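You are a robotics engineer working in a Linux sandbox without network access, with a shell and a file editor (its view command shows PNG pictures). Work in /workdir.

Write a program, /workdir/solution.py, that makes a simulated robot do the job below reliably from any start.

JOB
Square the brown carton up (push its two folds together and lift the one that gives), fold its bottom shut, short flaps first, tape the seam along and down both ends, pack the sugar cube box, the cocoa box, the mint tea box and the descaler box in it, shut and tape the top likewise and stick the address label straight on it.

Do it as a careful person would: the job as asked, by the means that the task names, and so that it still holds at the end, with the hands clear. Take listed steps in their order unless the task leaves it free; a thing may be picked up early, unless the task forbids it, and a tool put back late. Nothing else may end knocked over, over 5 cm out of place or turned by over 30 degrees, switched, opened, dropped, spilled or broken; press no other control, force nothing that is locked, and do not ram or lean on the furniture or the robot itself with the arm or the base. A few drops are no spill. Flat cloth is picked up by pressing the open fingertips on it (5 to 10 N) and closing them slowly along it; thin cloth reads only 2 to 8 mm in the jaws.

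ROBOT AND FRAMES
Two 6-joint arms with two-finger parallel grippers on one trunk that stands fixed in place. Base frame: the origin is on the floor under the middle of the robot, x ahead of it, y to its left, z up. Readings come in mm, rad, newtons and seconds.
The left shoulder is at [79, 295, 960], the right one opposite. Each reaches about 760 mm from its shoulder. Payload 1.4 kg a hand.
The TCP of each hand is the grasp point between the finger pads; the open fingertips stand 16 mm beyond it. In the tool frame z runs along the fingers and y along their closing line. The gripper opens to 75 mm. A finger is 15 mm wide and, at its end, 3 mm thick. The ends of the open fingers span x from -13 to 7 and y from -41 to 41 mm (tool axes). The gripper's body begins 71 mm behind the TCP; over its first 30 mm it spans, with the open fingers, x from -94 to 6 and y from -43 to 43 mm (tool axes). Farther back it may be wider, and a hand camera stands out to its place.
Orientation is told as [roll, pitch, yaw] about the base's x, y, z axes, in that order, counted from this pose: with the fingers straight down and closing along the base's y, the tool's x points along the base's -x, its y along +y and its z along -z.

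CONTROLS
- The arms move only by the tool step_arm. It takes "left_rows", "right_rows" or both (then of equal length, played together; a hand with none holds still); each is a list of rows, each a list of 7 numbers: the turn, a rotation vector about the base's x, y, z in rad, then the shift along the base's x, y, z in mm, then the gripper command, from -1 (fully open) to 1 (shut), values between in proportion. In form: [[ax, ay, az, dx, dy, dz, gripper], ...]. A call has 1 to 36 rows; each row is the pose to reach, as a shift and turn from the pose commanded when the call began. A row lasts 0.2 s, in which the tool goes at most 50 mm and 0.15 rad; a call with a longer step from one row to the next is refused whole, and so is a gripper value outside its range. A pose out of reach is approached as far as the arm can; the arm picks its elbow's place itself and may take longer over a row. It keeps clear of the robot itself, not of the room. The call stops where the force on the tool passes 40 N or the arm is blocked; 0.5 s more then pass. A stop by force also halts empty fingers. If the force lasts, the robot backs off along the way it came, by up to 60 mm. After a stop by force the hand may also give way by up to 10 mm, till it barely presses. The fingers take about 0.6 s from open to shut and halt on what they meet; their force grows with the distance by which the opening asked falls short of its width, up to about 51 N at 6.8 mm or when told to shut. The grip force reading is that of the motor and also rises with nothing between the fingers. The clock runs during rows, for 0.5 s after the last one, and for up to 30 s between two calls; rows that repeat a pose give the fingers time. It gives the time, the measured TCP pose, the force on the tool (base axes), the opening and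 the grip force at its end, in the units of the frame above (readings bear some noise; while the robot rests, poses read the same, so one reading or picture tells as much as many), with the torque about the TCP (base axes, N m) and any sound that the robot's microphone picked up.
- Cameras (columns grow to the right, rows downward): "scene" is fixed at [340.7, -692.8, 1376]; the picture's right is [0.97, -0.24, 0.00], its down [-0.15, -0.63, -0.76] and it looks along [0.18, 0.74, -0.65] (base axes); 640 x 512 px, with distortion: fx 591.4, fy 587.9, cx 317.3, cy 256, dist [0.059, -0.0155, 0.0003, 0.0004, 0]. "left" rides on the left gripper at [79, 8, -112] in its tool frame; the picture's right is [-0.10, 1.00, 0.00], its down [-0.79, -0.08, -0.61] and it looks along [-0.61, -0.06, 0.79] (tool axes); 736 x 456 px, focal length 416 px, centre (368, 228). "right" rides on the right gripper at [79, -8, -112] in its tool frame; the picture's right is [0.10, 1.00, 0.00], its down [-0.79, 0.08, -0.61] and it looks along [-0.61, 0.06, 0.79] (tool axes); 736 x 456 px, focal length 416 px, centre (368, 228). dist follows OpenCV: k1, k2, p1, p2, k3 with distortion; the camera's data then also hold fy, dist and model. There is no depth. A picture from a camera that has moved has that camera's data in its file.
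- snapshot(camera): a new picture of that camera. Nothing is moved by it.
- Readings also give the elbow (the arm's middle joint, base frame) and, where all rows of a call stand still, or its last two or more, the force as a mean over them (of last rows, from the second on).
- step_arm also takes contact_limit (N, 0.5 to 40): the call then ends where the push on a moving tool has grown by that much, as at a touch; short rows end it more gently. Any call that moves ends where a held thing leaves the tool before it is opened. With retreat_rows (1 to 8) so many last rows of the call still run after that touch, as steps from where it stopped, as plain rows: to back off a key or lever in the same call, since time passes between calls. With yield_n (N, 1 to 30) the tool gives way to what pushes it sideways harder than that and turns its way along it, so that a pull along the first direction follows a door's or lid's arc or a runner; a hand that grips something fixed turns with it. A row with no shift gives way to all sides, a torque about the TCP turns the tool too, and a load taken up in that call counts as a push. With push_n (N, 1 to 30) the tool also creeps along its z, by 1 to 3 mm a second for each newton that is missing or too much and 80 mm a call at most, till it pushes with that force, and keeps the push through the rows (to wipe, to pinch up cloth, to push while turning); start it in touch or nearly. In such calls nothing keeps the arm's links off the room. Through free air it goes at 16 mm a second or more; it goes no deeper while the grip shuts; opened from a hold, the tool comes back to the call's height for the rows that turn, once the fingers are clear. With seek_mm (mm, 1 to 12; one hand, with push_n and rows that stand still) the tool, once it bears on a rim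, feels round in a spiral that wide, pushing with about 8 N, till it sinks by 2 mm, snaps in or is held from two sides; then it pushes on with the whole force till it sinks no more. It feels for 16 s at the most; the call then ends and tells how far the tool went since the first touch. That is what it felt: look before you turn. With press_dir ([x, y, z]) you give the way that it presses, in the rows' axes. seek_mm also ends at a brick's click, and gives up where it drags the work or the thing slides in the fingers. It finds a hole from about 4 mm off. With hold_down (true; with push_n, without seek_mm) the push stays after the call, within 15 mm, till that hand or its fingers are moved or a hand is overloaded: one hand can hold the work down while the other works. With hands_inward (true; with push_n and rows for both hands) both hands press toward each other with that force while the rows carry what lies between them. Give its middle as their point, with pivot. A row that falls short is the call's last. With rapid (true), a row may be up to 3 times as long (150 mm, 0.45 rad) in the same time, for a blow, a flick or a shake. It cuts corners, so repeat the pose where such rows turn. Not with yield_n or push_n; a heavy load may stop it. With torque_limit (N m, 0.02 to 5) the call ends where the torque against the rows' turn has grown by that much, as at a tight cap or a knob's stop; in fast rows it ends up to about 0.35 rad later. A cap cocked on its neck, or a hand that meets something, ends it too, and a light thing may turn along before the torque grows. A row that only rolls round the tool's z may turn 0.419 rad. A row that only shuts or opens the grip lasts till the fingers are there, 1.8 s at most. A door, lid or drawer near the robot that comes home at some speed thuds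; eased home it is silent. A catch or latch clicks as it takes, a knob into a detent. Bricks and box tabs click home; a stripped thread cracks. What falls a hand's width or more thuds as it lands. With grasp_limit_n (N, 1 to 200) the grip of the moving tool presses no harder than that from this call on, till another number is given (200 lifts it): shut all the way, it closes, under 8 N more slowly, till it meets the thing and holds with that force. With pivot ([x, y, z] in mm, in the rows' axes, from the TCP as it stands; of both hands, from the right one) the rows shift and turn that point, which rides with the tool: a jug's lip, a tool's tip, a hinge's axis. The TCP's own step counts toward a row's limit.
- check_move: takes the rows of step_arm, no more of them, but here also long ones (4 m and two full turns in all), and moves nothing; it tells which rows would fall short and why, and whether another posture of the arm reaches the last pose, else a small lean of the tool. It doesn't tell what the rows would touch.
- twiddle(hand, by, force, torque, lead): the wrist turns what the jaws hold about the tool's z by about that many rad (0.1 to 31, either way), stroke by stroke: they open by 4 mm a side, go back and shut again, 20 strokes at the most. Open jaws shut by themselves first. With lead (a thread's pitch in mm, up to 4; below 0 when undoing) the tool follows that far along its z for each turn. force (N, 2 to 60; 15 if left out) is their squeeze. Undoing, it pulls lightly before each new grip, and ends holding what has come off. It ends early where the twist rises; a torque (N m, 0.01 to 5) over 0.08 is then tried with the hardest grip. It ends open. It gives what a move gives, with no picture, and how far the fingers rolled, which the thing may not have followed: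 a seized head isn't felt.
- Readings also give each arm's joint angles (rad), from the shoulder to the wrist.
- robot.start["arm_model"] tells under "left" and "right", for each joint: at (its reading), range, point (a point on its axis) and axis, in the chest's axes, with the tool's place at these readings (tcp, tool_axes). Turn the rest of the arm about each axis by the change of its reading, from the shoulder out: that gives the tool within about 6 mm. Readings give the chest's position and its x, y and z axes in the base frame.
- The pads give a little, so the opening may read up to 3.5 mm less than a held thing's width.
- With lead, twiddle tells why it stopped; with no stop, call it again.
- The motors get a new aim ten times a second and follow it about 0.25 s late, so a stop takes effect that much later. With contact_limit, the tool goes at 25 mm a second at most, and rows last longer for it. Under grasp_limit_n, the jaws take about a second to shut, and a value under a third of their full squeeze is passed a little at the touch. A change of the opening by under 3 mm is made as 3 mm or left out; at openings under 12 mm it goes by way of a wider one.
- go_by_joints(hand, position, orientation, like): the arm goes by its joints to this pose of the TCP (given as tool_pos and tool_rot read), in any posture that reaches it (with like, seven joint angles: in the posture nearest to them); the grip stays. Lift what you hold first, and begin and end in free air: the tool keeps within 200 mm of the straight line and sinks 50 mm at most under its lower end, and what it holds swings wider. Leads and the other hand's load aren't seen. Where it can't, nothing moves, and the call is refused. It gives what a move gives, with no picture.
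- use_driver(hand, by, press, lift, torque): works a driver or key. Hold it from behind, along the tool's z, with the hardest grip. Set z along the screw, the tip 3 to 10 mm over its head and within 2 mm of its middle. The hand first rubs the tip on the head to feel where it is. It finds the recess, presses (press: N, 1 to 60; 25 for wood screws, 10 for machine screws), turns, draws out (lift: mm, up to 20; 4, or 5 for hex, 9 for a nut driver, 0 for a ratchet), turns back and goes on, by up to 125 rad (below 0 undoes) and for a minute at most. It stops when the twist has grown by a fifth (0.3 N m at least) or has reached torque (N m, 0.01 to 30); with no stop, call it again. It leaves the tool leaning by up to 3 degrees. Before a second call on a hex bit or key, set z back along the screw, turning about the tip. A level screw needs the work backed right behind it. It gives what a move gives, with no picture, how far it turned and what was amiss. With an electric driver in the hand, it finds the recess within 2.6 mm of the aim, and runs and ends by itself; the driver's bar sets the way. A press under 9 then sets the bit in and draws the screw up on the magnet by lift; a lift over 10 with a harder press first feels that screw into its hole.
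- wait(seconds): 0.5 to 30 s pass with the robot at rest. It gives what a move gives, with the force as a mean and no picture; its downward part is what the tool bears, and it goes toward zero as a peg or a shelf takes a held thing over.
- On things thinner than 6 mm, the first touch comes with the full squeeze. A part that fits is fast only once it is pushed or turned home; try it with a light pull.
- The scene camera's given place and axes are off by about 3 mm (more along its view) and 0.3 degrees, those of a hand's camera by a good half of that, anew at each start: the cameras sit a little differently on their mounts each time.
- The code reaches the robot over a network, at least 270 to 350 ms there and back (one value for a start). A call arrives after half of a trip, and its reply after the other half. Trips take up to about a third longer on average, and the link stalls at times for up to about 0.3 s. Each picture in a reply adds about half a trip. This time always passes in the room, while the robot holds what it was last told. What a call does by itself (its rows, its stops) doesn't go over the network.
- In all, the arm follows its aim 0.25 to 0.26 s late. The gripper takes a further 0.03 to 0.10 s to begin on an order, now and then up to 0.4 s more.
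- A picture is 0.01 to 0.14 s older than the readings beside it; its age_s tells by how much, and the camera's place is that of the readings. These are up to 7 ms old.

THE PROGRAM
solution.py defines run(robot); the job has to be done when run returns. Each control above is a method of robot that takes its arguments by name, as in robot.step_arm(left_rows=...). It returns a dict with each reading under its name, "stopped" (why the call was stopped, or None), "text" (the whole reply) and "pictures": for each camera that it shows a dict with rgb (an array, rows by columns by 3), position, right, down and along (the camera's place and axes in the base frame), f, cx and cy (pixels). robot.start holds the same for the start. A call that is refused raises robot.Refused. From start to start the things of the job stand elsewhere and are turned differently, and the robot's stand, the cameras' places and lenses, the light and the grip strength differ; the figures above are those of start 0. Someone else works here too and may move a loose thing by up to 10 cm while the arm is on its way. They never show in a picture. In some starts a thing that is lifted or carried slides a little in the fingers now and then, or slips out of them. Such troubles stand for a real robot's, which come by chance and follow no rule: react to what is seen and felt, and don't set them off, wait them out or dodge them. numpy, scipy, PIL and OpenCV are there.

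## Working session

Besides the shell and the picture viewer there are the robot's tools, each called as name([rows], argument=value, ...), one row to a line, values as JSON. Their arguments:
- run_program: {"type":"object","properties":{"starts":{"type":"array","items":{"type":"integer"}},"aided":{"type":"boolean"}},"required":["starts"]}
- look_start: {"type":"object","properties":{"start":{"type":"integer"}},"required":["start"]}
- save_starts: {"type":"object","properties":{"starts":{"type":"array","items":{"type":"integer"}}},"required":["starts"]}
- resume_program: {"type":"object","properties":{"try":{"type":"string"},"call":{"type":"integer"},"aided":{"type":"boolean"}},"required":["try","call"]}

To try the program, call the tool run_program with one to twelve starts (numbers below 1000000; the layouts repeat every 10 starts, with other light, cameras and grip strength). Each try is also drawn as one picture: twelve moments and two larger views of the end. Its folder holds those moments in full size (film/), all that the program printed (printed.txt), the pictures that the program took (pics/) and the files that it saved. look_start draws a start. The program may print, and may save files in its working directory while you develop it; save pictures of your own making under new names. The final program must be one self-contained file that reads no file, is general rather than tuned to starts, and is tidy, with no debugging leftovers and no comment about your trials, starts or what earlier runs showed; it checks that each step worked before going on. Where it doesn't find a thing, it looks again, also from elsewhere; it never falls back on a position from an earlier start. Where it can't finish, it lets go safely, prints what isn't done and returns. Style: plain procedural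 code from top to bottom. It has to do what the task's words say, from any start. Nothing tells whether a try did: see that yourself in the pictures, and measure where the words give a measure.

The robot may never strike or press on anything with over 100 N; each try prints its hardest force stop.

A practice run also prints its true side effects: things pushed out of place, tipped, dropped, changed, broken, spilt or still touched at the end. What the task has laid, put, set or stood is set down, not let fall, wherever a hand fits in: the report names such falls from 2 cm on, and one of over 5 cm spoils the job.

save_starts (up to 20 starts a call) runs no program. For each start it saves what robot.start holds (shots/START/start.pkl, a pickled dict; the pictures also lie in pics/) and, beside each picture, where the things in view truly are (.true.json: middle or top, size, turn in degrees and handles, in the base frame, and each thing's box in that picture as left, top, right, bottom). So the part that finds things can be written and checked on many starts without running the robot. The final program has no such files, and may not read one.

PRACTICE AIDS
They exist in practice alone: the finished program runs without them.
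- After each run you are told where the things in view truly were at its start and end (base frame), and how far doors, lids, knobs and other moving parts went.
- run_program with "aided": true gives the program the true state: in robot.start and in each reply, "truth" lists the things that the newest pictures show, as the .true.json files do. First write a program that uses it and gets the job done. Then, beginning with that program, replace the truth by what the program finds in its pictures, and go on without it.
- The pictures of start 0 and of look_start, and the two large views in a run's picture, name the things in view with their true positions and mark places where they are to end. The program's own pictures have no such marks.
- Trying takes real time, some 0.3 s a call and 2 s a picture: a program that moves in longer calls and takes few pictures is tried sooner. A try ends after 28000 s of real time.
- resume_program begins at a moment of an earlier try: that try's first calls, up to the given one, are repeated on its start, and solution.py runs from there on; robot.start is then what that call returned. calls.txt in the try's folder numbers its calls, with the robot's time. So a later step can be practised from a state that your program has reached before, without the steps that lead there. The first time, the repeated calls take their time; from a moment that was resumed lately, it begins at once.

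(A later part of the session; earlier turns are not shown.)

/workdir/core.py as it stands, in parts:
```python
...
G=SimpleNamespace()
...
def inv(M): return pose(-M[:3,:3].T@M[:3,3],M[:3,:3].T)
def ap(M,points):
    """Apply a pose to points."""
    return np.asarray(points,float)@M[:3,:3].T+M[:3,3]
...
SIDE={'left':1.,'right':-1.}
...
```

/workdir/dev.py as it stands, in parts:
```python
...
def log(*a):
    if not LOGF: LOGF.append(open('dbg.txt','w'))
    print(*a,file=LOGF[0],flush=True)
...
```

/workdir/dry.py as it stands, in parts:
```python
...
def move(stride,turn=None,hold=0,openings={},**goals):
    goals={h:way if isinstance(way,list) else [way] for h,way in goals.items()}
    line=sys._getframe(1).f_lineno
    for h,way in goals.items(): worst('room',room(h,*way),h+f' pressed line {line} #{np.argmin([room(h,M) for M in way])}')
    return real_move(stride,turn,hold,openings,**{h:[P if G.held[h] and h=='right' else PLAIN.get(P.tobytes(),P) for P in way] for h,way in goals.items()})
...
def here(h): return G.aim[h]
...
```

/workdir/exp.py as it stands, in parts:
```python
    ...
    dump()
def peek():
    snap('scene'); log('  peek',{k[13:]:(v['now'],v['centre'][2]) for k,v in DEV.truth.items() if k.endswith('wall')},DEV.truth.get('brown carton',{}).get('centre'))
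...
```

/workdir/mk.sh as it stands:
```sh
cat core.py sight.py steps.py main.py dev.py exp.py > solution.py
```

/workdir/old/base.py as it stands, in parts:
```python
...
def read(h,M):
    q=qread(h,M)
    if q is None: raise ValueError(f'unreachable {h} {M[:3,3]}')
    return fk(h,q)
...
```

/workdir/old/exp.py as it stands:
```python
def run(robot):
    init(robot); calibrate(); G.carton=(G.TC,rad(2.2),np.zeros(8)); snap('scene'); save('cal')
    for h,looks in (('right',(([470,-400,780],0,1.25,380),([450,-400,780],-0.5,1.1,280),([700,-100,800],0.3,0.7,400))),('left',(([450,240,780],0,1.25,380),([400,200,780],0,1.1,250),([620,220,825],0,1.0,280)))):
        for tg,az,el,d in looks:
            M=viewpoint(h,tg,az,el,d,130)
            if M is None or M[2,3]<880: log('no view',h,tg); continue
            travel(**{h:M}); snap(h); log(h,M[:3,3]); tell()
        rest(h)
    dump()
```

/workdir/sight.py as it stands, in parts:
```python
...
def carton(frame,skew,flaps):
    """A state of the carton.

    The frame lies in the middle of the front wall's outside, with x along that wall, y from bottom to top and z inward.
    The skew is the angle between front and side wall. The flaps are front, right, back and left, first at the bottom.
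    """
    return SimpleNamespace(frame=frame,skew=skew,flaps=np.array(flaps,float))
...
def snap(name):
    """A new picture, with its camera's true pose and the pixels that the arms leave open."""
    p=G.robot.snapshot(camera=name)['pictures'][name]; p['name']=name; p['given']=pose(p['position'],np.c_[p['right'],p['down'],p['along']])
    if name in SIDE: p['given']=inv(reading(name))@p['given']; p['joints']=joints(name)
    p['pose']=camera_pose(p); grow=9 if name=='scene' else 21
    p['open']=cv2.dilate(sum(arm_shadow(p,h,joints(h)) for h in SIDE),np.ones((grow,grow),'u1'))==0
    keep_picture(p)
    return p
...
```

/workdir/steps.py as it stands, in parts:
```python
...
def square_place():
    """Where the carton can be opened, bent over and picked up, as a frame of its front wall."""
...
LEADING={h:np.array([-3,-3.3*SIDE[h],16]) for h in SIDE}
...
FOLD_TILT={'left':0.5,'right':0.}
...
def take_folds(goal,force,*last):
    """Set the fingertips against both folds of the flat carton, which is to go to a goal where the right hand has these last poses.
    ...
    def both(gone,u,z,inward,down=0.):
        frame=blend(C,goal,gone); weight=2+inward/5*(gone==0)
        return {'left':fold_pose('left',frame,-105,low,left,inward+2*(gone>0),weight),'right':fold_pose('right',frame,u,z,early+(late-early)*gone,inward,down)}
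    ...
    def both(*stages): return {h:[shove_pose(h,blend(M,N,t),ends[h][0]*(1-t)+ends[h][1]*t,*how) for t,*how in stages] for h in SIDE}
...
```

resume_program(try="110_start44", call=62, aided=true)

```text
start 44: the program ran to its end; ended at 361 s after 120 calls; force stops 0; side effects: none; picture: runs/111_start44/film.png
truly, at the start (base frame, mm): brown carton middle [405.0, -56.0, 752.0], turned -90.0 degrees; sugar cube box middle [310.0, 144.0, 768.0], turned 0.0 degrees; brown carton inside top [360.0, -56.0, 828.0], turned -90.0 degrees; cocoa box middle [310.0, 244.0, 770.0], turned 0.0 degrees; mint tea box middle [435.0, 144.0, 770.0], turned 0.0 degrees; descaler box middle [435.0, 244.0, 765.0], turned 0.0 degrees; address label middle [564.0, 169.0, 825.0], turned -90.0 degrees; brown carton front bottom flap middle [316.0, -56.0, 752.0], turned to 0.0 degrees (shut 90.0, open 0.0); brown carton left bottom flap middle [320.0, -26.0, 758.0], turned to 0.0 degrees (shut 90.0, open 0.0); brown carton back bottom flap middle [316.0, -206.0, 761.0], turned to 0.0 degrees (shut 90.0, open 0.0); brown carton left wall middle [405.0, -26.0, 758.0], turned to 2.0 degrees (shut 90.0, open 0.0); brown carton back wall middle [405.0, -206.0, 761.0], turned to 178.0 degrees (shut 90.0, open 0.0); brown carton right bottom flap middle [320.0, -236.0, 754.0], turned to -0.0 degrees (shut 90.0, open 0.0); brown carton right wall middle [405.0, -236.0, 754.0], turned to 2.0 degrees (shut 90.0, open 0.0); brown carton left top flap middle [490.0, -26.0, 758.0], turned to 0.0 degrees (shut 90.0, open 0.0); brown carton front top flap middle [494.0, -56.0, 752.0], turned to 0.0 degrees (shut 90.0, open 0.0)
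truly, at the end (base frame, mm): brown carton middle [408.0, -49.0, 752.0], turned -90.0 degrees; sugar cube box middle [310.0, 144.0, 768.0], turned 0.0 degrees; brown carton inside top [363.0, -49.0, 828.0], turned -90.0 degrees; cocoa box middle [310.0, 244.0, 770.0], turned 0.0 degrees; mint tea box middle [435.0, 144.0, 770.0], turned 0.0 degrees; descaler box middle [435.0, 244.0, 765.0], turned 0.0 degrees; address label middle [564.0, 169.0, 825.0], turned -90.0 degrees; teal t-shirt middle [388.0, 492.0, 799.0], its own corners (two of the hem, then the upper outer ends) [[395.0, 400.0, 758.0], [370.0, 503.0, 757.0], [511.0, 412.0, 767.0], [328.0, 425.0, 756.0]], the middle of its top edge [419.0, 601.0, 759.0], 12% lying open; kit crate middle [410.0, 501.0, 792.0], turned 0.0 degrees; brown carton right bottom flap middle [322.0, -229.0, 754.0], turned to -0.0 degrees (shut 90.0, open 0.0); red tape gun middle [429.0, -431.0, 779.0], turned 0.0 degrees; brown carton back bottom flap middle [319.0, -199.0, 761.0], turned to 0.0 degrees (shut 90.0, open 0.0); brown carton right wall middle [407.0, -230.0, 754.0], turned to 2.0 degrees (shut 90.0, open 0.0); brown carton back wall middle [407.0, -199.0, 761.0], turned to 178.0 degrees (shut 90.0, open 0.0)
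truly, parts that move: brown carton front bottom flap turns from 90 (shut) to 0 (open) degrees: 0 at the start, 0 to 0 on the way, 0 at the end; brown carton left bottom flap turns from 90 (shut) to 0 (open) degrees: 0 at the start, 0 to 0 on the way, 0 at the end; brown carton back bottom flap turns from 90 (shut) to 0 (open) degrees: 0 at the start, 0 to 0 on the way, 0 at the end; brown carton left wall turns from 90 (shut) to 0 (open) degrees: 2 at the start, 2 to 2 on the way, 2 at the end; brown carton back wall turns from 90 (shut) to 0 (open) degrees: 178 at the start, 178 to 178 on the way, 178 at the end; brown carton right bottom flap turns from 90 (shut) to 0 (open) degrees: -0 at the start, -0 to -0 on the way, -0 at the end; brown carton right wall turns from 90 (shut) to 0 (open) degrees: 2 at the start, 2 to 2 on the way, 2 at the end; brown carton left top flap turns from 90 (shut) to 0 (open) degrees: 0 at the start, 0 to 0 on the way, 0 at the end
Could not open the carton: the carton stayed flat.
Could not open the carton: the carton stayed flat.
Could not open the carton: the carton stayed flat.
Could not open the carton: the carton stayed flat.
```

resume_program(try="110_start45", call=62, aided=true)

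```text
start 45: the program ran to its end; ended at 219 s after 48 calls; force stops 0; side effects: none; picture: runs/112_start45/film.png
truly, at the start (base frame, mm): brown carton middle [508.0, -119.0, 752.0], turned -74.0 degrees; sugar cube box middle [424.0, 153.0, 768.0], turned 20.0 degrees; brown carton inside top [465.0, -131.0, 828.0], turned -74.0 degrees; cocoa box middle [412.0, 259.0, 770.0], turned -13.0 degrees; mint tea box middle [537.0, 156.0, 770.0], turned -15.0 degrees; descaler box middle [534.0, 264.0, 765.0], turned -2.0 degrees; address label middle [668.0, 182.0, 825.0], turned -69.0 degrees; brown carton left bottom flap middle [418.0, -113.0, 758.0], turned to 0.0 degrees (shut 90.0, open 0.0); brown carton front bottom flap middle [423.0, -143.0, 752.0], turned to 0.0 degrees (shut 90.0, open 0.0); teal t-shirt middle [488.0, 492.0, 799.0], its own corners (two of the hem, then the upper outer ends) [[495.0, 400.0, 758.0], [470.0, 503.0, 757.0], [611.0, 412.0, 767.0], [428.0, 425.0, 756.0]], the middle of its top edge [519.0, 601.0, 759.0], 12% lying open; brown carton left wall middle [500.0, -90.0, 758.0], turned to 2.0 degrees (shut 90.0, open 0.0); kit crate middle [510.0, 501.0, 792.0], turned 0.0 degrees; brown carton back bottom flap middle [464.0, -287.0, 761.0], turned to 0.0 degrees (shut 90.0, open 0.0); brown carton left top flap middle [582.0, -66.0, 758.0], turned to 0.0 degrees (shut 90.0, open 0.0); brown carton front top flap middle [594.0, -94.0, 752.0], turned to 0.0 degrees (shut 90.0, open 0.0); brown carton back wall middle [550.0, -263.0, 761.0], turned to 178.0 degrees (shut 90.0, open 0.0)
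truly, at the end (base frame, mm): brown carton middle [509.0, -99.0, 752.0], turned -91.0 degrees; sugar cube box middle [424.0, 153.0, 768.0], turned 20.0 degrees; brown carton inside top [464.0, -98.0, 828.0], turned -91.0 degrees; cocoa box middle [412.0, 259.0, 770.0], turned -13.0 degrees; mint tea box middle [537.0, 156.0, 770.0], turned -15.0 degrees; descaler box middle [534.0, 264.0, 765.0], turned -2.0 degrees; address label middle [668.0, 182.0, 825.0], turned -69.0 degrees; teal t-shirt middle [488.0, 492.0, 799.0], its own corners (two of the hem, then the upper outer ends) [[495.0, 400.0, 758.0], [470.0, 503.0, 757.0], [611.0, 412.0, 767.0], [428.0, 425.0, 756.0]], the middle of its top edge [519.0, 601.0, 759.0], 12% lying open; kit crate middle [510.0, 501.0, 792.0], turned 0.0 degrees; red tape gun middle [503.0, -463.0, 779.0], turned 3.0 degrees; brown carton right bottom flap middle [422.0, -263.0, 798.0], turned to -0.0 degrees (shut 90.0, open 0.0); brown carton back bottom flap middle [418.0, -216.0, 848.0], turned to 0.0 degrees (shut 90.0, open 0.0); brown carton back wall middle [507.0, -217.0, 848.0], turned to 142.2 degrees (shut 90.0, open 0.0)
truly, parts that move: brown carton left bottom flap turns from 90 (shut) to 0 (open) degrees: 0 at the start, 0 to 0 on the way, 0 at the end; brown carton front bottom flap turns from 90 (shut) to 0 (open) degrees: 0 at the start, 0 to 0.4 on the way, 0.4 at the end; brown carton left wall turns from 90 (shut) to 0 (open) degrees: 2 at the start, 2 to 96.2 on the way, 37.8 at the end; brown carton back bottom flap turns from 90 (shut) to 0 (open) degrees: 0 at the start, 0 to 0 on the way, 0 at the end; brown carton left top flap turns from 90 (shut) to 0 (open) degrees: 0 at the start, 0 to 0 on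 the way, 0 at the end; brown carton front top flap turns from 90 (shut) to 0 (open) degrees: 0 at the start, 0 to 0.3 on the way, 0.3 at the end; brown carton back wall turns from 90 (shut) to 0 (open) degrees: 178 at the start, 83.8 to 178 on the way, 142.2 at the end; brown carton back top flap turns from 90 (shut) to 0 (open) degrees: 0 at the start, 0 to 0 on the way, 0 at the end
```

```bash
cd /workdir && for d in runs/111* runs/112*; do grep -e CASE -e table -e folds -e peek -e TROUBLE -e skid -e 'rated 0\.[0-8]' -e Error $d/dbg.txt | cut -c1-170; done
```

```text
CASE 110_start44/st_1 1.763324958071067
  best of rated 0.28 @48 square_place.<locals>.ratings
  best of rated 1.00 @3 take_folds.<locals>.<lambda>
  table 0.6706749731352257 2.429694794264204 0.0 0.0
  folds 362.03082529627056
  folds 353.00613466825604
  peek {'right wall': (2.0, 755.0), 'left wall': (2.0, 758.0), 'back wall': (178.0, 761.0)} [405.0, -53.0, 752.0]
  peek {'right wall': (2.0, 762.0), 'left wall': (2.0, 760.0), 'back wall': (178.0, 768.0)} [406.0, -53.0, 755.0]
  peek {'right wall': (2.0, 773.0), 'left wall': (2.0, 763.0), 'back wall': (178.0, 778.0)} [406.0, -52.0, 759.0]
  peek {'right wall': (2.0, 786.0), 'left wall': (2.0, 766.0), 'back wall': (178.0, 789.0)} [406.0, -52.0, 763.0]
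  folds 351.70865708538196
  folds 359.11841634078354
TROUBLE the carton stayed flat []
  best of rated 0.28 @48 square_place.<locals>.ratings
  best of rated 1.00 @3 take_folds.<locals>.<lambda>
  table 0.583323515622352 4.52932228691361 0.0 0.0
  folds 360.8108697334027
  folds 352.9481579522698
  peek {'right wall': (2.0, 754.0), 'left wall': (2.0, 758.0), 'back wall': (178.0, 761.0)} [406.0, -50.0, 752.0]
  peek {'right wall': (2.0, 762.0), 'left wall': (2.0, 760.0), 'back wall': (178.0, 768.0)} [406.0, -50.0, 755.0]
  peek {'right wall': (2.0, 774.0), 'left wall': (2.0, 763.0), 'back wall': (178.0, 778.0)} [406.0, -50.0, 759.0]
  peek {'right wall': (2.0, 787.0), 'left wall': (2.0, 767.0), 'back wall': (178.0, 790.0)} [406.0, -49.0, 764.0]
  folds 351.3579399267724
  folds 358.4085694502714
TROUBLE the carton stayed flat []
  best of rated 0.28 @48 square_place.<locals>.ratings
  best of rated 1.00 @3 take_folds.<locals>.<lambda>
  table 0.7153852607868529 1.0612688718106362 0.0 0.0
  folds 361.1229066885656
  folds 352.77191476790455
  peek {'right wall': (2.0, 755.0), 'left wall': (2.0, 758.0), 'back wall': (178.0, 761.0)} [407.0, -50.0, 752.0]
  peek {'right wall': (2.0, 765.0), 'left wall': (2.0, 761.0), 'back wall': (178.0, 770.0)} [408.0, -50.0, 755.0]
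  peek {'right wall': (2.0, 774.0), 'left wall': (2.0, 763.0), 'back wall': (178.0, 778.0)} [408.0, -50.0, 759.0]
  peek {'right wall': (2.0, 788.0), 'left wall': (2.0, 767.0), 'back wall': (178.0, 790.0)} [408.0, -49.0, 764.0]
  folds 351.51460238012794
  folds 359.32768731777304
TROUBLE the carton stayed flat []
  best of rated 0.28 @48 square_place.<locals>.ratings
  best of rated 1.00 @3 take_folds.<locals>.<lambda>
  table 0.4430413094947916 2.624931875442458 0.0 0.0
  folds 361.47969066767007
  folds 352.1405438956208
  peek {'right wall': (2.0, 755.0), 'left wall': (2.0, 758.0), 'back wall': (178.0, 761.0)} [407.0, -49.0, 752.0]
  peek {'right wall': (2.0, 762.0), 'left wall': (2.0, 760.0), 'back wall': (178.0, 768.0)} [408.0, -49.0, 754.0]
  peek {'right wall': (2.0, 773.0), 'left wall': (2.0, 763.0), 'back wall': (178.0, 778.0)} [408.0, -49.0, 759.0]
  peek {'right wall': (2.0, 787.0), 'left wall': (2.0, 767.0), 'back wall': (178.0, 790.0)} [408.0, -48.0, 764.0]
  folds 350.9130920359552
  folds 358.0544940114161
TROUBLE the carton stayed flat []
CASE 110_start45/st_1 1.9280570412417712
  best of rated 0.98 @6 open_folds.<locals>.pushable
  skid [ 527.9 -188.6] [ 527.9 -188.6] [106.2  90. ]
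  best of rated 0.98 @5 take_folds.<locals>.<lambda>
  table -3.9351755860130933 6.600914958706873 0.1 0.25
  folds 358.71533451954554
  best of rated 0.19 @4 fold_lean.<locals>.ratings
  best of rated 0.87 @4 fold_lean.<locals>.ratings
  best of rated 0.21 @4 fold_lean.<locals>.ratings
  best of rated 0.87 @4 take_folds.<locals>.<lambda>
  best of rated 0.87 @4 fold_lean.<locals>.ratings
  table -4.691403106709611 10.883954120516742 0.0 0.75
  folds 357.973057636419
  folds 347.05961690419525
  peek {'left wall': (2.0, 758.0), 'back wall': (178.0, 761.0)} [527.0, -115.0, 752.0]
  peek {'left wall': (2.0, 760.0), 'back wall': (178.0, 766.0)} [527.0, -116.0, 754.0]
  peek {'left wall': (2.0, 763.0), 'back wall': (178.0, 776.0)} [526.0, -116.0, 758.0]
  peek {'left wall': (16.8, 777.0), 'back wall': (163.2, 799.0)} [526.0, -116.0, 752.0]
  folds 344.0739550650701
  folds 347.6453504347992
```

```bash
cd /workdir && python3 - <<'E'
s=open('/workdir/exp.py').read()
s=s[:s.index('def peek():')]+'''def peek(*a):
    snap('scene'); C=G.carton.frame; t=DEV.truth
    def tilt(h): return np.degrees(np.arcsin(here(h)[:3,2]@C[:3,0]))*SIDE[h]
    log('  peek',*a,t['brown carton left wall']['now'],t['brown carton back wall']['centre'][2],t['brown carton']['centre'][2],'tilts %.1f %.1f'%(tilt('left'),tilt('right')),'z %.1f %.1f'%tuple(ap(here(h),LEADING[h])[2]-750 for h in SIDE))
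    return t['brown carton left wall']['now']>3
def hook(case):
    goal=square_place(); both,high=take_folds(goal,20,(115,145,5),(200,150,0)); force=20
    def lifted(lift,force): return both(0,255-lift**2/500,high+lift,force,force*lift/360)
    move(12,hold=1,**lifted(0,force)); move(5,hold=1,**lifted(20,force)); peek()
    for t in(-0.04,-0.08,-0.12,-0.16,-0.2,-0.25,-0.1,0,0.05,0.1,0.15,0.2,0.3):
        FOLD_TILT['right']=t; move(3,0.015,hold=1,**lifted(20,force))
        if peek(t): break
    raise Exception
'''
open('/workdir/exp.py','w').write(s)
E
sh mk.sh
```

```text
(no output)
```

resume_program(try="110_start44", call=62, aided=true)

```text
start 44: the program ran to its end; ended at 148 s after 16 calls; force stops 0; side effects: parcel is still touched; parcel left is still touched; parcel back is still touched; picture: runs/113_start44/film.png
truly, at the start (base frame, mm): brown carton middle [405.0, -56.0, 752.0], turned -90.0 degrees; sugar cube box middle [310.0, 144.0, 768.0], turned 0.0 degrees; brown carton inside top [360.0, -56.0, 828.0], turned -90.0 degrees; cocoa box middle [310.0, 244.0, 770.0], turned 0.0 degrees; mint tea box middle [435.0, 144.0, 770.0], turned 0.0 degrees; descaler box middle [435.0, 244.0, 765.0], turned 0.0 degrees; address label middle [564.0, 169.0, 825.0], turned -90.0 degrees; brown carton front bottom flap middle [316.0, -56.0, 752.0], turned to 0.0 degrees (shut 90.0, open 0.0); brown carton left bottom flap middle [320.0, -26.0, 758.0], turned to 0.0 degrees (shut 90.0, open 0.0); brown carton back bottom flap middle [316.0, -206.0, 761.0], turned to 0.0 degrees (shut 90.0, open 0.0); brown carton left wall middle [405.0, -26.0, 758.0], turned to 2.0 degrees (shut 90.0, open 0.0); brown carton back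 wall middle [405.0, -206.0, 761.0], turned to 178.0 degrees (shut 90.0, open 0.0); brown carton right bottom flap middle [320.0, -236.0, 754.0], turned to -0.0 degrees (shut 90.0, open 0.0); brown carton right wall middle [405.0, -236.0, 754.0], turned to 2.0 degrees (shut 90.0, open 0.0); brown carton left top flap middle [490.0, -26.0, 758.0], turned to 0.0 degrees (shut 90.0, open 0.0); brown carton front top flap middle [494.0, -56.0, 752.0], turned to 0.0 degrees (shut 90.0, open 0.0)
truly, at the end (base frame, mm): cocoa box middle [310.0, 244.0, 770.0], turned 0.0 degrees; mint tea box middle [435.0, 144.0, 770.0], turned 0.0 degrees; descaler box middle [435.0, 244.0, 765.0], turned 0.0 degrees; address label middle [564.0, 169.0, 825.0], turned -90.0 degrees; brown carton right wall middle [406.0, -233.0, 769.0], turned to 2.0 degrees (shut 90.0, open 0.0); brown carton left wall middle [406.0, -23.0, 762.0], turned to 2.0 degrees (shut 90.0, open 0.0); brown carton back wall middle [406.0, -203.0, 774.0], turned to 178.0 degrees (shut 90.0, open 0.0); brown carton right bottom flap middle [321.0, -233.0, 769.0], turned to -0.0 degrees (shut 90.0, open 0.0); brown carton left bottom flap middle [321.0, -23.0, 762.0], turned to 0.0 degrees (shut 90.0, open 0.0); brown carton left top flap middle [491.0, -23.0, 762.0], turned to 0.0 degrees (shut 90.0, open 0.0); red tape gun middle [429.0, -431.0, 779.0], turned 0.0 degrees; brown carton back bottom flap middle [317.0, -202.0, 774.0], turned to 0.0 degrees (shut 90.0, open 0.0); brown carton back top flap middle [495.0, -203.0, 774.0], turned to 0.0 degrees (shut 90.0, open 0.0); brown carton front bottom flap middle [317.0, -53.0, 757.0], turned to 0.0 degrees (shut 90.0, open 0.0); brown carton front top flap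 middle [495.0, -54.0, 757.0], turned to 0.0 degrees (shut 90.0, open 0.0); label feeder middle [590.0, 169.0, 787.0], turned -90.0 degrees
truly, parts that move: brown carton front bottom flap turns from 90 (shut) to 0 (open) degrees: 0 at the start, 0 to 0 on the way, 0 at the end; brown carton left bottom flap turns from 90 (shut) to 0 (open) degrees: 0 at the start, 0 to 0 on the way, 0 at the end; brown carton back bottom flap turns from 90 (shut) to 0 (open) degrees: 0 at the start, 0 to 0 on the way, 0 at the end; brown carton left wall turns from 90 (shut) to 0 (open) degrees: 2 at the start, 2 to 2 on the way, 2 at the end; brown carton back wall turns from 90 (shut) to 0 (open) degrees: 178 at the start, 178 to 178 on the way, 178 at the end; brown carton right bottom flap turns from 90 (shut) to 0 (open) degrees: -0 at the start, -0 to -0 on the way, -0 at the end; brown carton right wall turns from 90 (shut) to 0 (open) degrees: 2 at the start, 2 to 2 on the way, 2 at the end; brown carton left top flap turns from 90 (shut) to 0 (open) degrees: 0 at the start, 0 to 0 on the way, 0 at the end
```

```bash
cd /workdir && for d in runs/113*; do grep -e table -e folds -e peek -e TROUBLE -e skid -e Error -e Trouble $d/dbg.txt | cut -c1-170; done
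```

```text
  best of rated 1.00 @3 take_folds.<locals>.<lambda>
  table 0.6704776449851462 2.404818986006207 0.0 0.0
  folds 360.83678925003596
    move(12,hold=1,**lifted(0,force)); move(5,hold=1,**lifted(20,force)); peek()
  File "solution.py", line 1362, in peek
    log('  peek',*a,t['brown carton left wall']['now'],t['brown carton back wall']['centre'][2],t['brown carton']['centre'][2],'tilts %.1f %.1f'%(tilt('left'),tilt('right
KeyError: 'brown carton'
```

```bash
cd /workdir && python3 - <<'E'
s=open('/workdir/exp.py').read()
s=s.replace("t['brown carton left wall']['now'],t['brown carton back wall']['centre'][2],t['brown carton']['centre'][2],","t['brown carton back wall']['now'],t['brown carton back wall']['centre'][2],").replace("t['brown carton left wall']['now']>3","t['brown carton back wall']['now']<177")
open('/workdir/exp.py','w').write(s)
E
sh mk.sh
```

```text
(no output)
```

resume_program(try="110_start44", call=62, aided=true)

```text
start 44: the program ran to its end; ended at 179 s after 41 calls; force stops 0; side effects: parcel is still touched; parcel right is still touched; picture: runs/114_start44/film.png
truly, at the start (base frame, mm): brown carton middle [405.0, -56.0, 752.0], turned -90.0 degrees; sugar cube box middle [310.0, 144.0, 768.0], turned 0.0 degrees; brown carton inside top [360.0, -56.0, 828.0], turned -90.0 degrees; cocoa box middle [310.0, 244.0, 770.0], turned 0.0 degrees; mint tea box middle [435.0, 144.0, 770.0], turned 0.0 degrees; descaler box middle [435.0, 244.0, 765.0], turned 0.0 degrees; address label middle [564.0, 169.0, 825.0], turned -90.0 degrees; brown carton front bottom flap middle [316.0, -56.0, 752.0], turned to 0.0 degrees (shut 90.0, open 0.0); brown carton left bottom flap middle [320.0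, -26.0, 758.0], turned to 0.0 degrees (shut 90.0, open 0.0); brown carton back bottom flap middle [316.0, -206.0, 761.0], turned to 0.0 degrees (shut 90.0, open 0.0); brown carton left wall middle [405.0, -26.0, 758.0], turned to 2.0 degrees (shut 90.0, open 0.0); brown carton back wall middle [405.0, -206.0, 761.0], turned to 178.0 degrees (shut 90.0, open 0.0); brown carton right bottom flap middle [320.0, -236.0, 754.0], turned to -0.0 degrees (shut 90.0, open 0.0); brown carton right wall middle [405.0, -236.0, 754.0], turned to 2.0 degrees (shut 90.0, open 0.0); brown carton left top flap middle [490.0, -26.0, 758.0], turned to 0.0 degrees (shut 90.0, open 0.0); brown carton front top flap middle [494.0, -56.0, 752.0], turned to 0.0 degrees (shut 90.0, open 0.0)
truly, at the end (base frame, mm): sugar cube box middle [310.0, 144.0, 768.0], turned 0.0 degrees; cocoa box middle [310.0, 244.0, 770.0], turned 0.0 degrees; mint tea box middle [435.0, 144.0, 770.0], turned 0.0 degrees; descaler box middle [435.0, 244.0, 765.0], turned 0.0 degrees; address label middle [564.0, 169.0, 825.0], turned -90.0 degrees; brown carton right wall middle [406.0, -233.0, 771.0], turned to 2.0 degrees (shut 90.0, open 0.0); brown carton left wall middle [406.0, -22.0, 763.0], turned to 2.0 degrees (shut 90.0, open 0.0); brown carton back wall middle [406.0, -202.0, 775.0], turned to 178.0 degrees (shut 90.0, open 0.0); brown carton left bottom flap middle [321.0, -22.0, 763.0], turned to 0.0 degrees (shut 90.0, open 0.0); brown carton right bottom flap middle [321.0, -233.0, 771.0], turned to -0.0 degrees (shut 90.0, open 0.0); brown carton left top flap middle [491.0, -22.0, 763.0], turned to 0.0 degrees (shut 90.0, open 0.0); red tape gun middle [429.0, -431.0, 779.0], turned 0.0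 degrees; brown carton front bottom flap middle [317.0, -53.0, 758.0], turned to 0.0 degrees (shut 90.0, open 0.0); brown carton back top flap middle [495.0, -202.0, 776.0], turned to 0.0 degrees (shut 90.0, open 0.0); brown carton back bottom flap middle [317.0, -202.0, 775.0], turned to 0.0 degrees (shut 90.0, open 0.0); brown carton front top flap middle [495.0, -53.0, 758.0], turned to 0.0 degrees (shut 90.0, open 0.0)
truly, parts that move: brown carton front bottom flap turns from 90 (shut) to 0 (open) degrees: 0 at the start, 0 to 0 on the way, 0 at the end; brown carton left bottom flap turns from 90 (shut) to 0 (open) degrees: 0 at the start, 0 to 0 on the way, 0 at the end; brown carton back bottom flap turns from 90 (shut) to 0 (open) degrees: 0 at the start, 0 to 0 on the way, 0 at the end; brown carton left wall turns from 90 (shut) to 0 (open) degrees: 2 at the start, 2 to 2 on the way, 2 at the end; brown carton back wall turns from 90 (shut) to 0 (open) degrees: 178 at the start, 178 to 178 on the way, 178 at the end; brown carton right bottom flap turns from 90 (shut) to 0 (open) degrees: -0 at the start, -0 to -0 on the way, -0 at the end; brown carton right wall turns from 90 (shut) to 0 (open) degrees: 2 at the start, 2 to 2 on the way, 2 at the end; brown carton left top flap turns from 90 (shut) to 0 (open) degrees: 0 at the start, 0 to 0 on the way, 0 at the end
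```

```bash
cd /workdir && for d in runs/114*; do grep -e table -e folds -e peek -e TROUBLE -e skid -e Error -e Trouble $d/dbg.txt | cut -c1-170; done
```

```text
  best of rated 1.00 @3 take_folds.<locals>.<lambda>
  table 0.9159655210769291 2.305272205445613 0.0 0.0
  folds 361.3767406303977
  peek 178.0 774.0 tilts 29.7 2.6 z 2.6 20.5
  peek -0.04 178.0 775.0 tilts 29.7 0.6 z 2.6 22.9
  peek -0.08 178.0 775.0 tilts 29.7 -1.9 z 2.6 22.7
  peek -0.12 178.0 775.0 tilts 29.7 -4.2 z 3.0 22.4
  peek -0.16 178.0 776.0 tilts 29.7 -6.6 z 3.0 23.2
  peek -0.2 178.0 776.0 tilts 29.7 -9.0 z 3.0 22.5
  peek -0.25 178.0 775.0 tilts 29.7 -11.7 z 3.0 22.0
  peek -0.1 178.0 774.0 tilts 29.7 -3.8 z 3.0 20.4
  peek 0 178.0 774.0 tilts 29.7 2.1 z 3.0 21.1
  peek 0.05 178.0 774.0 tilts 29.7 4.8 z 3.0 21.1
  peek 0.1 178.0 775.0 tilts 29.7 7.7 z 3.0 22.0
  peek 0.15 178.0 775.0 tilts 29.7 10.5 z 3.0 23.0
  peek 0.2 178.0 776.0 tilts 29.7 13.5 z 3.0 24.1
  peek 0.3 178.0 775.0 tilts 29.7 18.9 z 3.0 24.7
```

```bash
cd /workdir && python3 - <<'E'
s=open('/workdir/exp.py').read()
s=s[:s.index('def hook(case):')]+'''def hook(case):
    FOLD_TILT['right']=0.35
    goal=square_place(); both,high=take_folds(goal,20,(115,145,5),(200,150,0)); C=G.carton.frame
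    table=high-4-2.3; log('  table at',table)
    def z(): return ap(inv(C)@here('right'),LEADING['right'])[2]-table
    for want in(6,12,7.5,10.5,9,6,12):
        aim=want
        for _ in range(3):
            move(6,hold=1,**both(0,255,table+z(),0)); move(4,hold=1,**both(0,262,table+aim,0)); move(4,hold=1,**both(0,255,table+aim,3)); off=z()-want; log('   contact',want,round(aim,1),round(z(),1))
            if abs(off)<0.7: break
            aim-=off
        got=z(); out=[]
        move(6,hold=1,**both(0,255,table+aim,6)); move(4,hold=1,**both(0,255,table+aim+8,8))
        for force in(8,11,14,17,20,22):
            move(6,hold=1,**both(0,255,table+aim+8,force)); snap('scene'); w=DEV.truth['brown carton back wall']; out.append((force,round(180-w['now'],1),w['centre'][2],round(z(),1)))
            if 180-w['now']>out[0][1]+0.5 or out[0][1]>4: break
        move(6,hold=1,**both(0,255,table+aim-3,8)); move(6,hold=1,**both(0,256,table+aim-3,0)); snap('scene')
        log('  trial %.1f'%got,*['%d:%.1f/%d/%.0f'%o for o in out],'rest',180-DEV.truth['brown carton back wall']['now'])
    raise Exception
'''
open('/workdir/exp.py','w').write(s)
E
sh mk.sh
```

```text
(no output)
```

resume_program(try="110_start44", call=62, aided=true)

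```text
start 44: the program ran to its end; ended at 305 s after 127 calls; force stops 0; side effects: parcel is still touched; picture: runs/115_start44/film.png
truly, at the start (base frame, mm): brown carton middle [405.0, -56.0, 752.0], turned -90.0 degrees; sugar cube box middle [310.0, 144.0, 768.0], turned 0.0 degrees; brown carton inside top [360.0, -56.0, 828.0], turned -90.0 degrees; cocoa box middle [310.0, 244.0, 770.0], turned 0.0 degrees; mint tea box middle [435.0, 144.0, 770.0], turned 0.0 degrees; descaler box middle [435.0, 244.0, 765.0], turned 0.0 degrees; address label middle [564.0, 169.0, 825.0], turned -90.0 degrees; brown carton front bottom flap middle [316.0, -56.0, 752.0], turned to 0.0 degrees (shut 90.0, open 0.0); brown carton left bottom flap middle [320.0, -26.0, 758.0], turned to 0.0 degrees (shut 90.0, open 0.0); brown carton back bottom flap middle [316.0, -206.0, 761.0], turned to 0.0 degrees (shut 90.0, open 0.0); brown carton left wall middle [405.0, -26.0, 758.0], turned to 2.0 degrees (shut 90.0, open 0.0); brown carton back wall middle [405.0, -206.0, 761.0], turned to 178.0 degrees (shut 90.0, open 0.0); brown carton right bottom flap middle [320.0, -236.0, 754.0], turned to -0.0 degrees (shut 90.0, open 0.0); brown carton right wall middle [405.0, -236.0, 754.0], turned to 2.0 degrees (shut 90.0, open 0.0); brown carton left top flap middle [490.0, -26.0, 758.0], turned to 0.0 degrees (shut 90.0, open 0.0); brown carton front top flap middle [494.0, -56.0, 752.0], turned to 0.0 degrees (shut 90.0, open 0.0)
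truly, at the end (base frame, mm): sugar cube box middle [310.0, 144.0, 768.0], turned 0.0 degrees; cocoa box middle [310.0, 244.0, 770.0], turned 0.0 degrees; mint tea box middle [435.0, 144.0, 770.0], turned 0.0 degrees; descaler box middle [435.0, 244.0, 765.0], turned 0.0 degrees; address label middle [564.0, 169.0, 825.0], turned -90.0 degrees; brown carton left wall middle [411.0, -23.0, 758.0], turned to 2.0 degrees (shut 90.0, open 0.0); brown carton right wall middle [420.0, -233.0, 754.0], turned to 2.0 degrees (shut 90.0, open 0.0); brown carton right bottom flap middle [335.0, -237.0, 754.0], turned to -0.0 degrees (shut 90.0, open 0.0); brown carton back wall middle [419.0, -203.0, 761.0], turned to 178.0 degrees (shut 90.0, open 0.0); red tape gun middle [429.0, -431.0, 779.0], turned 0.0 degrees; brown carton left top flap middle [496.0, -20.0, 758.0], turned to 0.0 degrees (shut 90.0, open 0.0); brown carton back bottom flap middle [330.0, -207.0, 761.0], turned to 0.0 degrees (shut 90.0, open 0.0); brown carton front top flap middle [501.0, -49.0, 752.0], turned to 0.1 degrees (shut 90.0, open 0.0); brown carton back top flap middle [507.0, -199.0, 761.0], turned to 0.0 degrees (shut 90.0, open 0.0); label feeder middle [590.0, 169.0, 787.0], turned -90.0 degrees; carton leaflet middle [740.0, -161.0, 883.0], turned -90.0 degrees
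truly, parts that move: brown carton front bottom flap turns from 90 (shut) to 0 (open) degrees: 0 at the start, 0 to 0 on the way, 0 at the end; brown carton left bottom flap turns from 90 (shut) to 0 (open) degrees: 0 at the start, 0 to 0 on the way, 0 at the end; brown carton back bottom flap turns from 90 (shut) to 0 (open) degrees: 0 at the start, 0 to 0 on the way, 0 at the end; brown carton left wall turns from 90 (shut) to 0 (open) degrees: 2 at the start, 2 to 4.4 on the way, 2 at the end; brown carton back wall turns from 90 (shut) to 0 (open) degrees: 178 at the start, 175.6 to 178 on the way, 178 at the end; brown carton right bottom flap turns from 90 (shut) to 0 (open) degrees: -0 at the start, -0 to -0 on the way, -0 at the end; brown carton right wall turns from 90 (shut) to 0 (open) degrees: 2 at the start, 2 to 4.4 on the way, 2 at the end; brown carton left top flap turns from 90 (shut) to 0 (open) degrees: 0 at the start, 0 to 0 on the way, 0 at the end
```

```bash
cd /workdir && for d in runs/115*; do grep -e table -e folds -e trial -e contact -e TROUBLE -e skid -e Error -e Trouble $d/dbg.txt | cut -c1-170; done
```

```text
  best of rated 1.00 @3 take_folds.<locals>.<lambda>
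  table 0.4900784516100458 6.593768002497182 0.0 0.25
  folds 359.4859219792612
  table at 0.29376800249718205
   contact 6 6 6.2
  trial 6.2 8:2.0/765/13 11:2.0/766/14 14:2.0/766/13 17:2.0/765/13 20:2.0/765/13 22:2.0/765/13 rest 2.0
   contact 12 12 13.1
   contact 12 10.9 11.7
  trial 11.7 8:2.0/765/18 11:2.0/765/19 14:4.4/767/18 rest 2.0
   contact 7.5 7.5 7.9
  trial 7.9 8:2.0/765/14 11:2.0/765/14 14:2.0/765/14 17:2.0/765/14 20:2.0/764/13 22:2.0/764/13 rest 2.0
   contact 10.5 10.5 10.5
  trial 10.5 8:2.0/765/17 11:4.2/767/17 rest 2.0
   contact 9 9 9.2
  trial 9.2 8:2.0/765/15 11:2.0/765/16 14:2.0/765/15 17:4.1/766/15 rest 2.0
   contact 6 6 6.1
  trial 6.1 8:2.0/766/13 11:2.0/766/14 14:2.0/766/13 17:2.0/766/13 20:2.0/766/13 22:2.0/765/13 rest 2.0
   contact 12 12 12.4
  trial 12.4 8:2.0/765/19 11:3.2/767/19 rest 2.0
```

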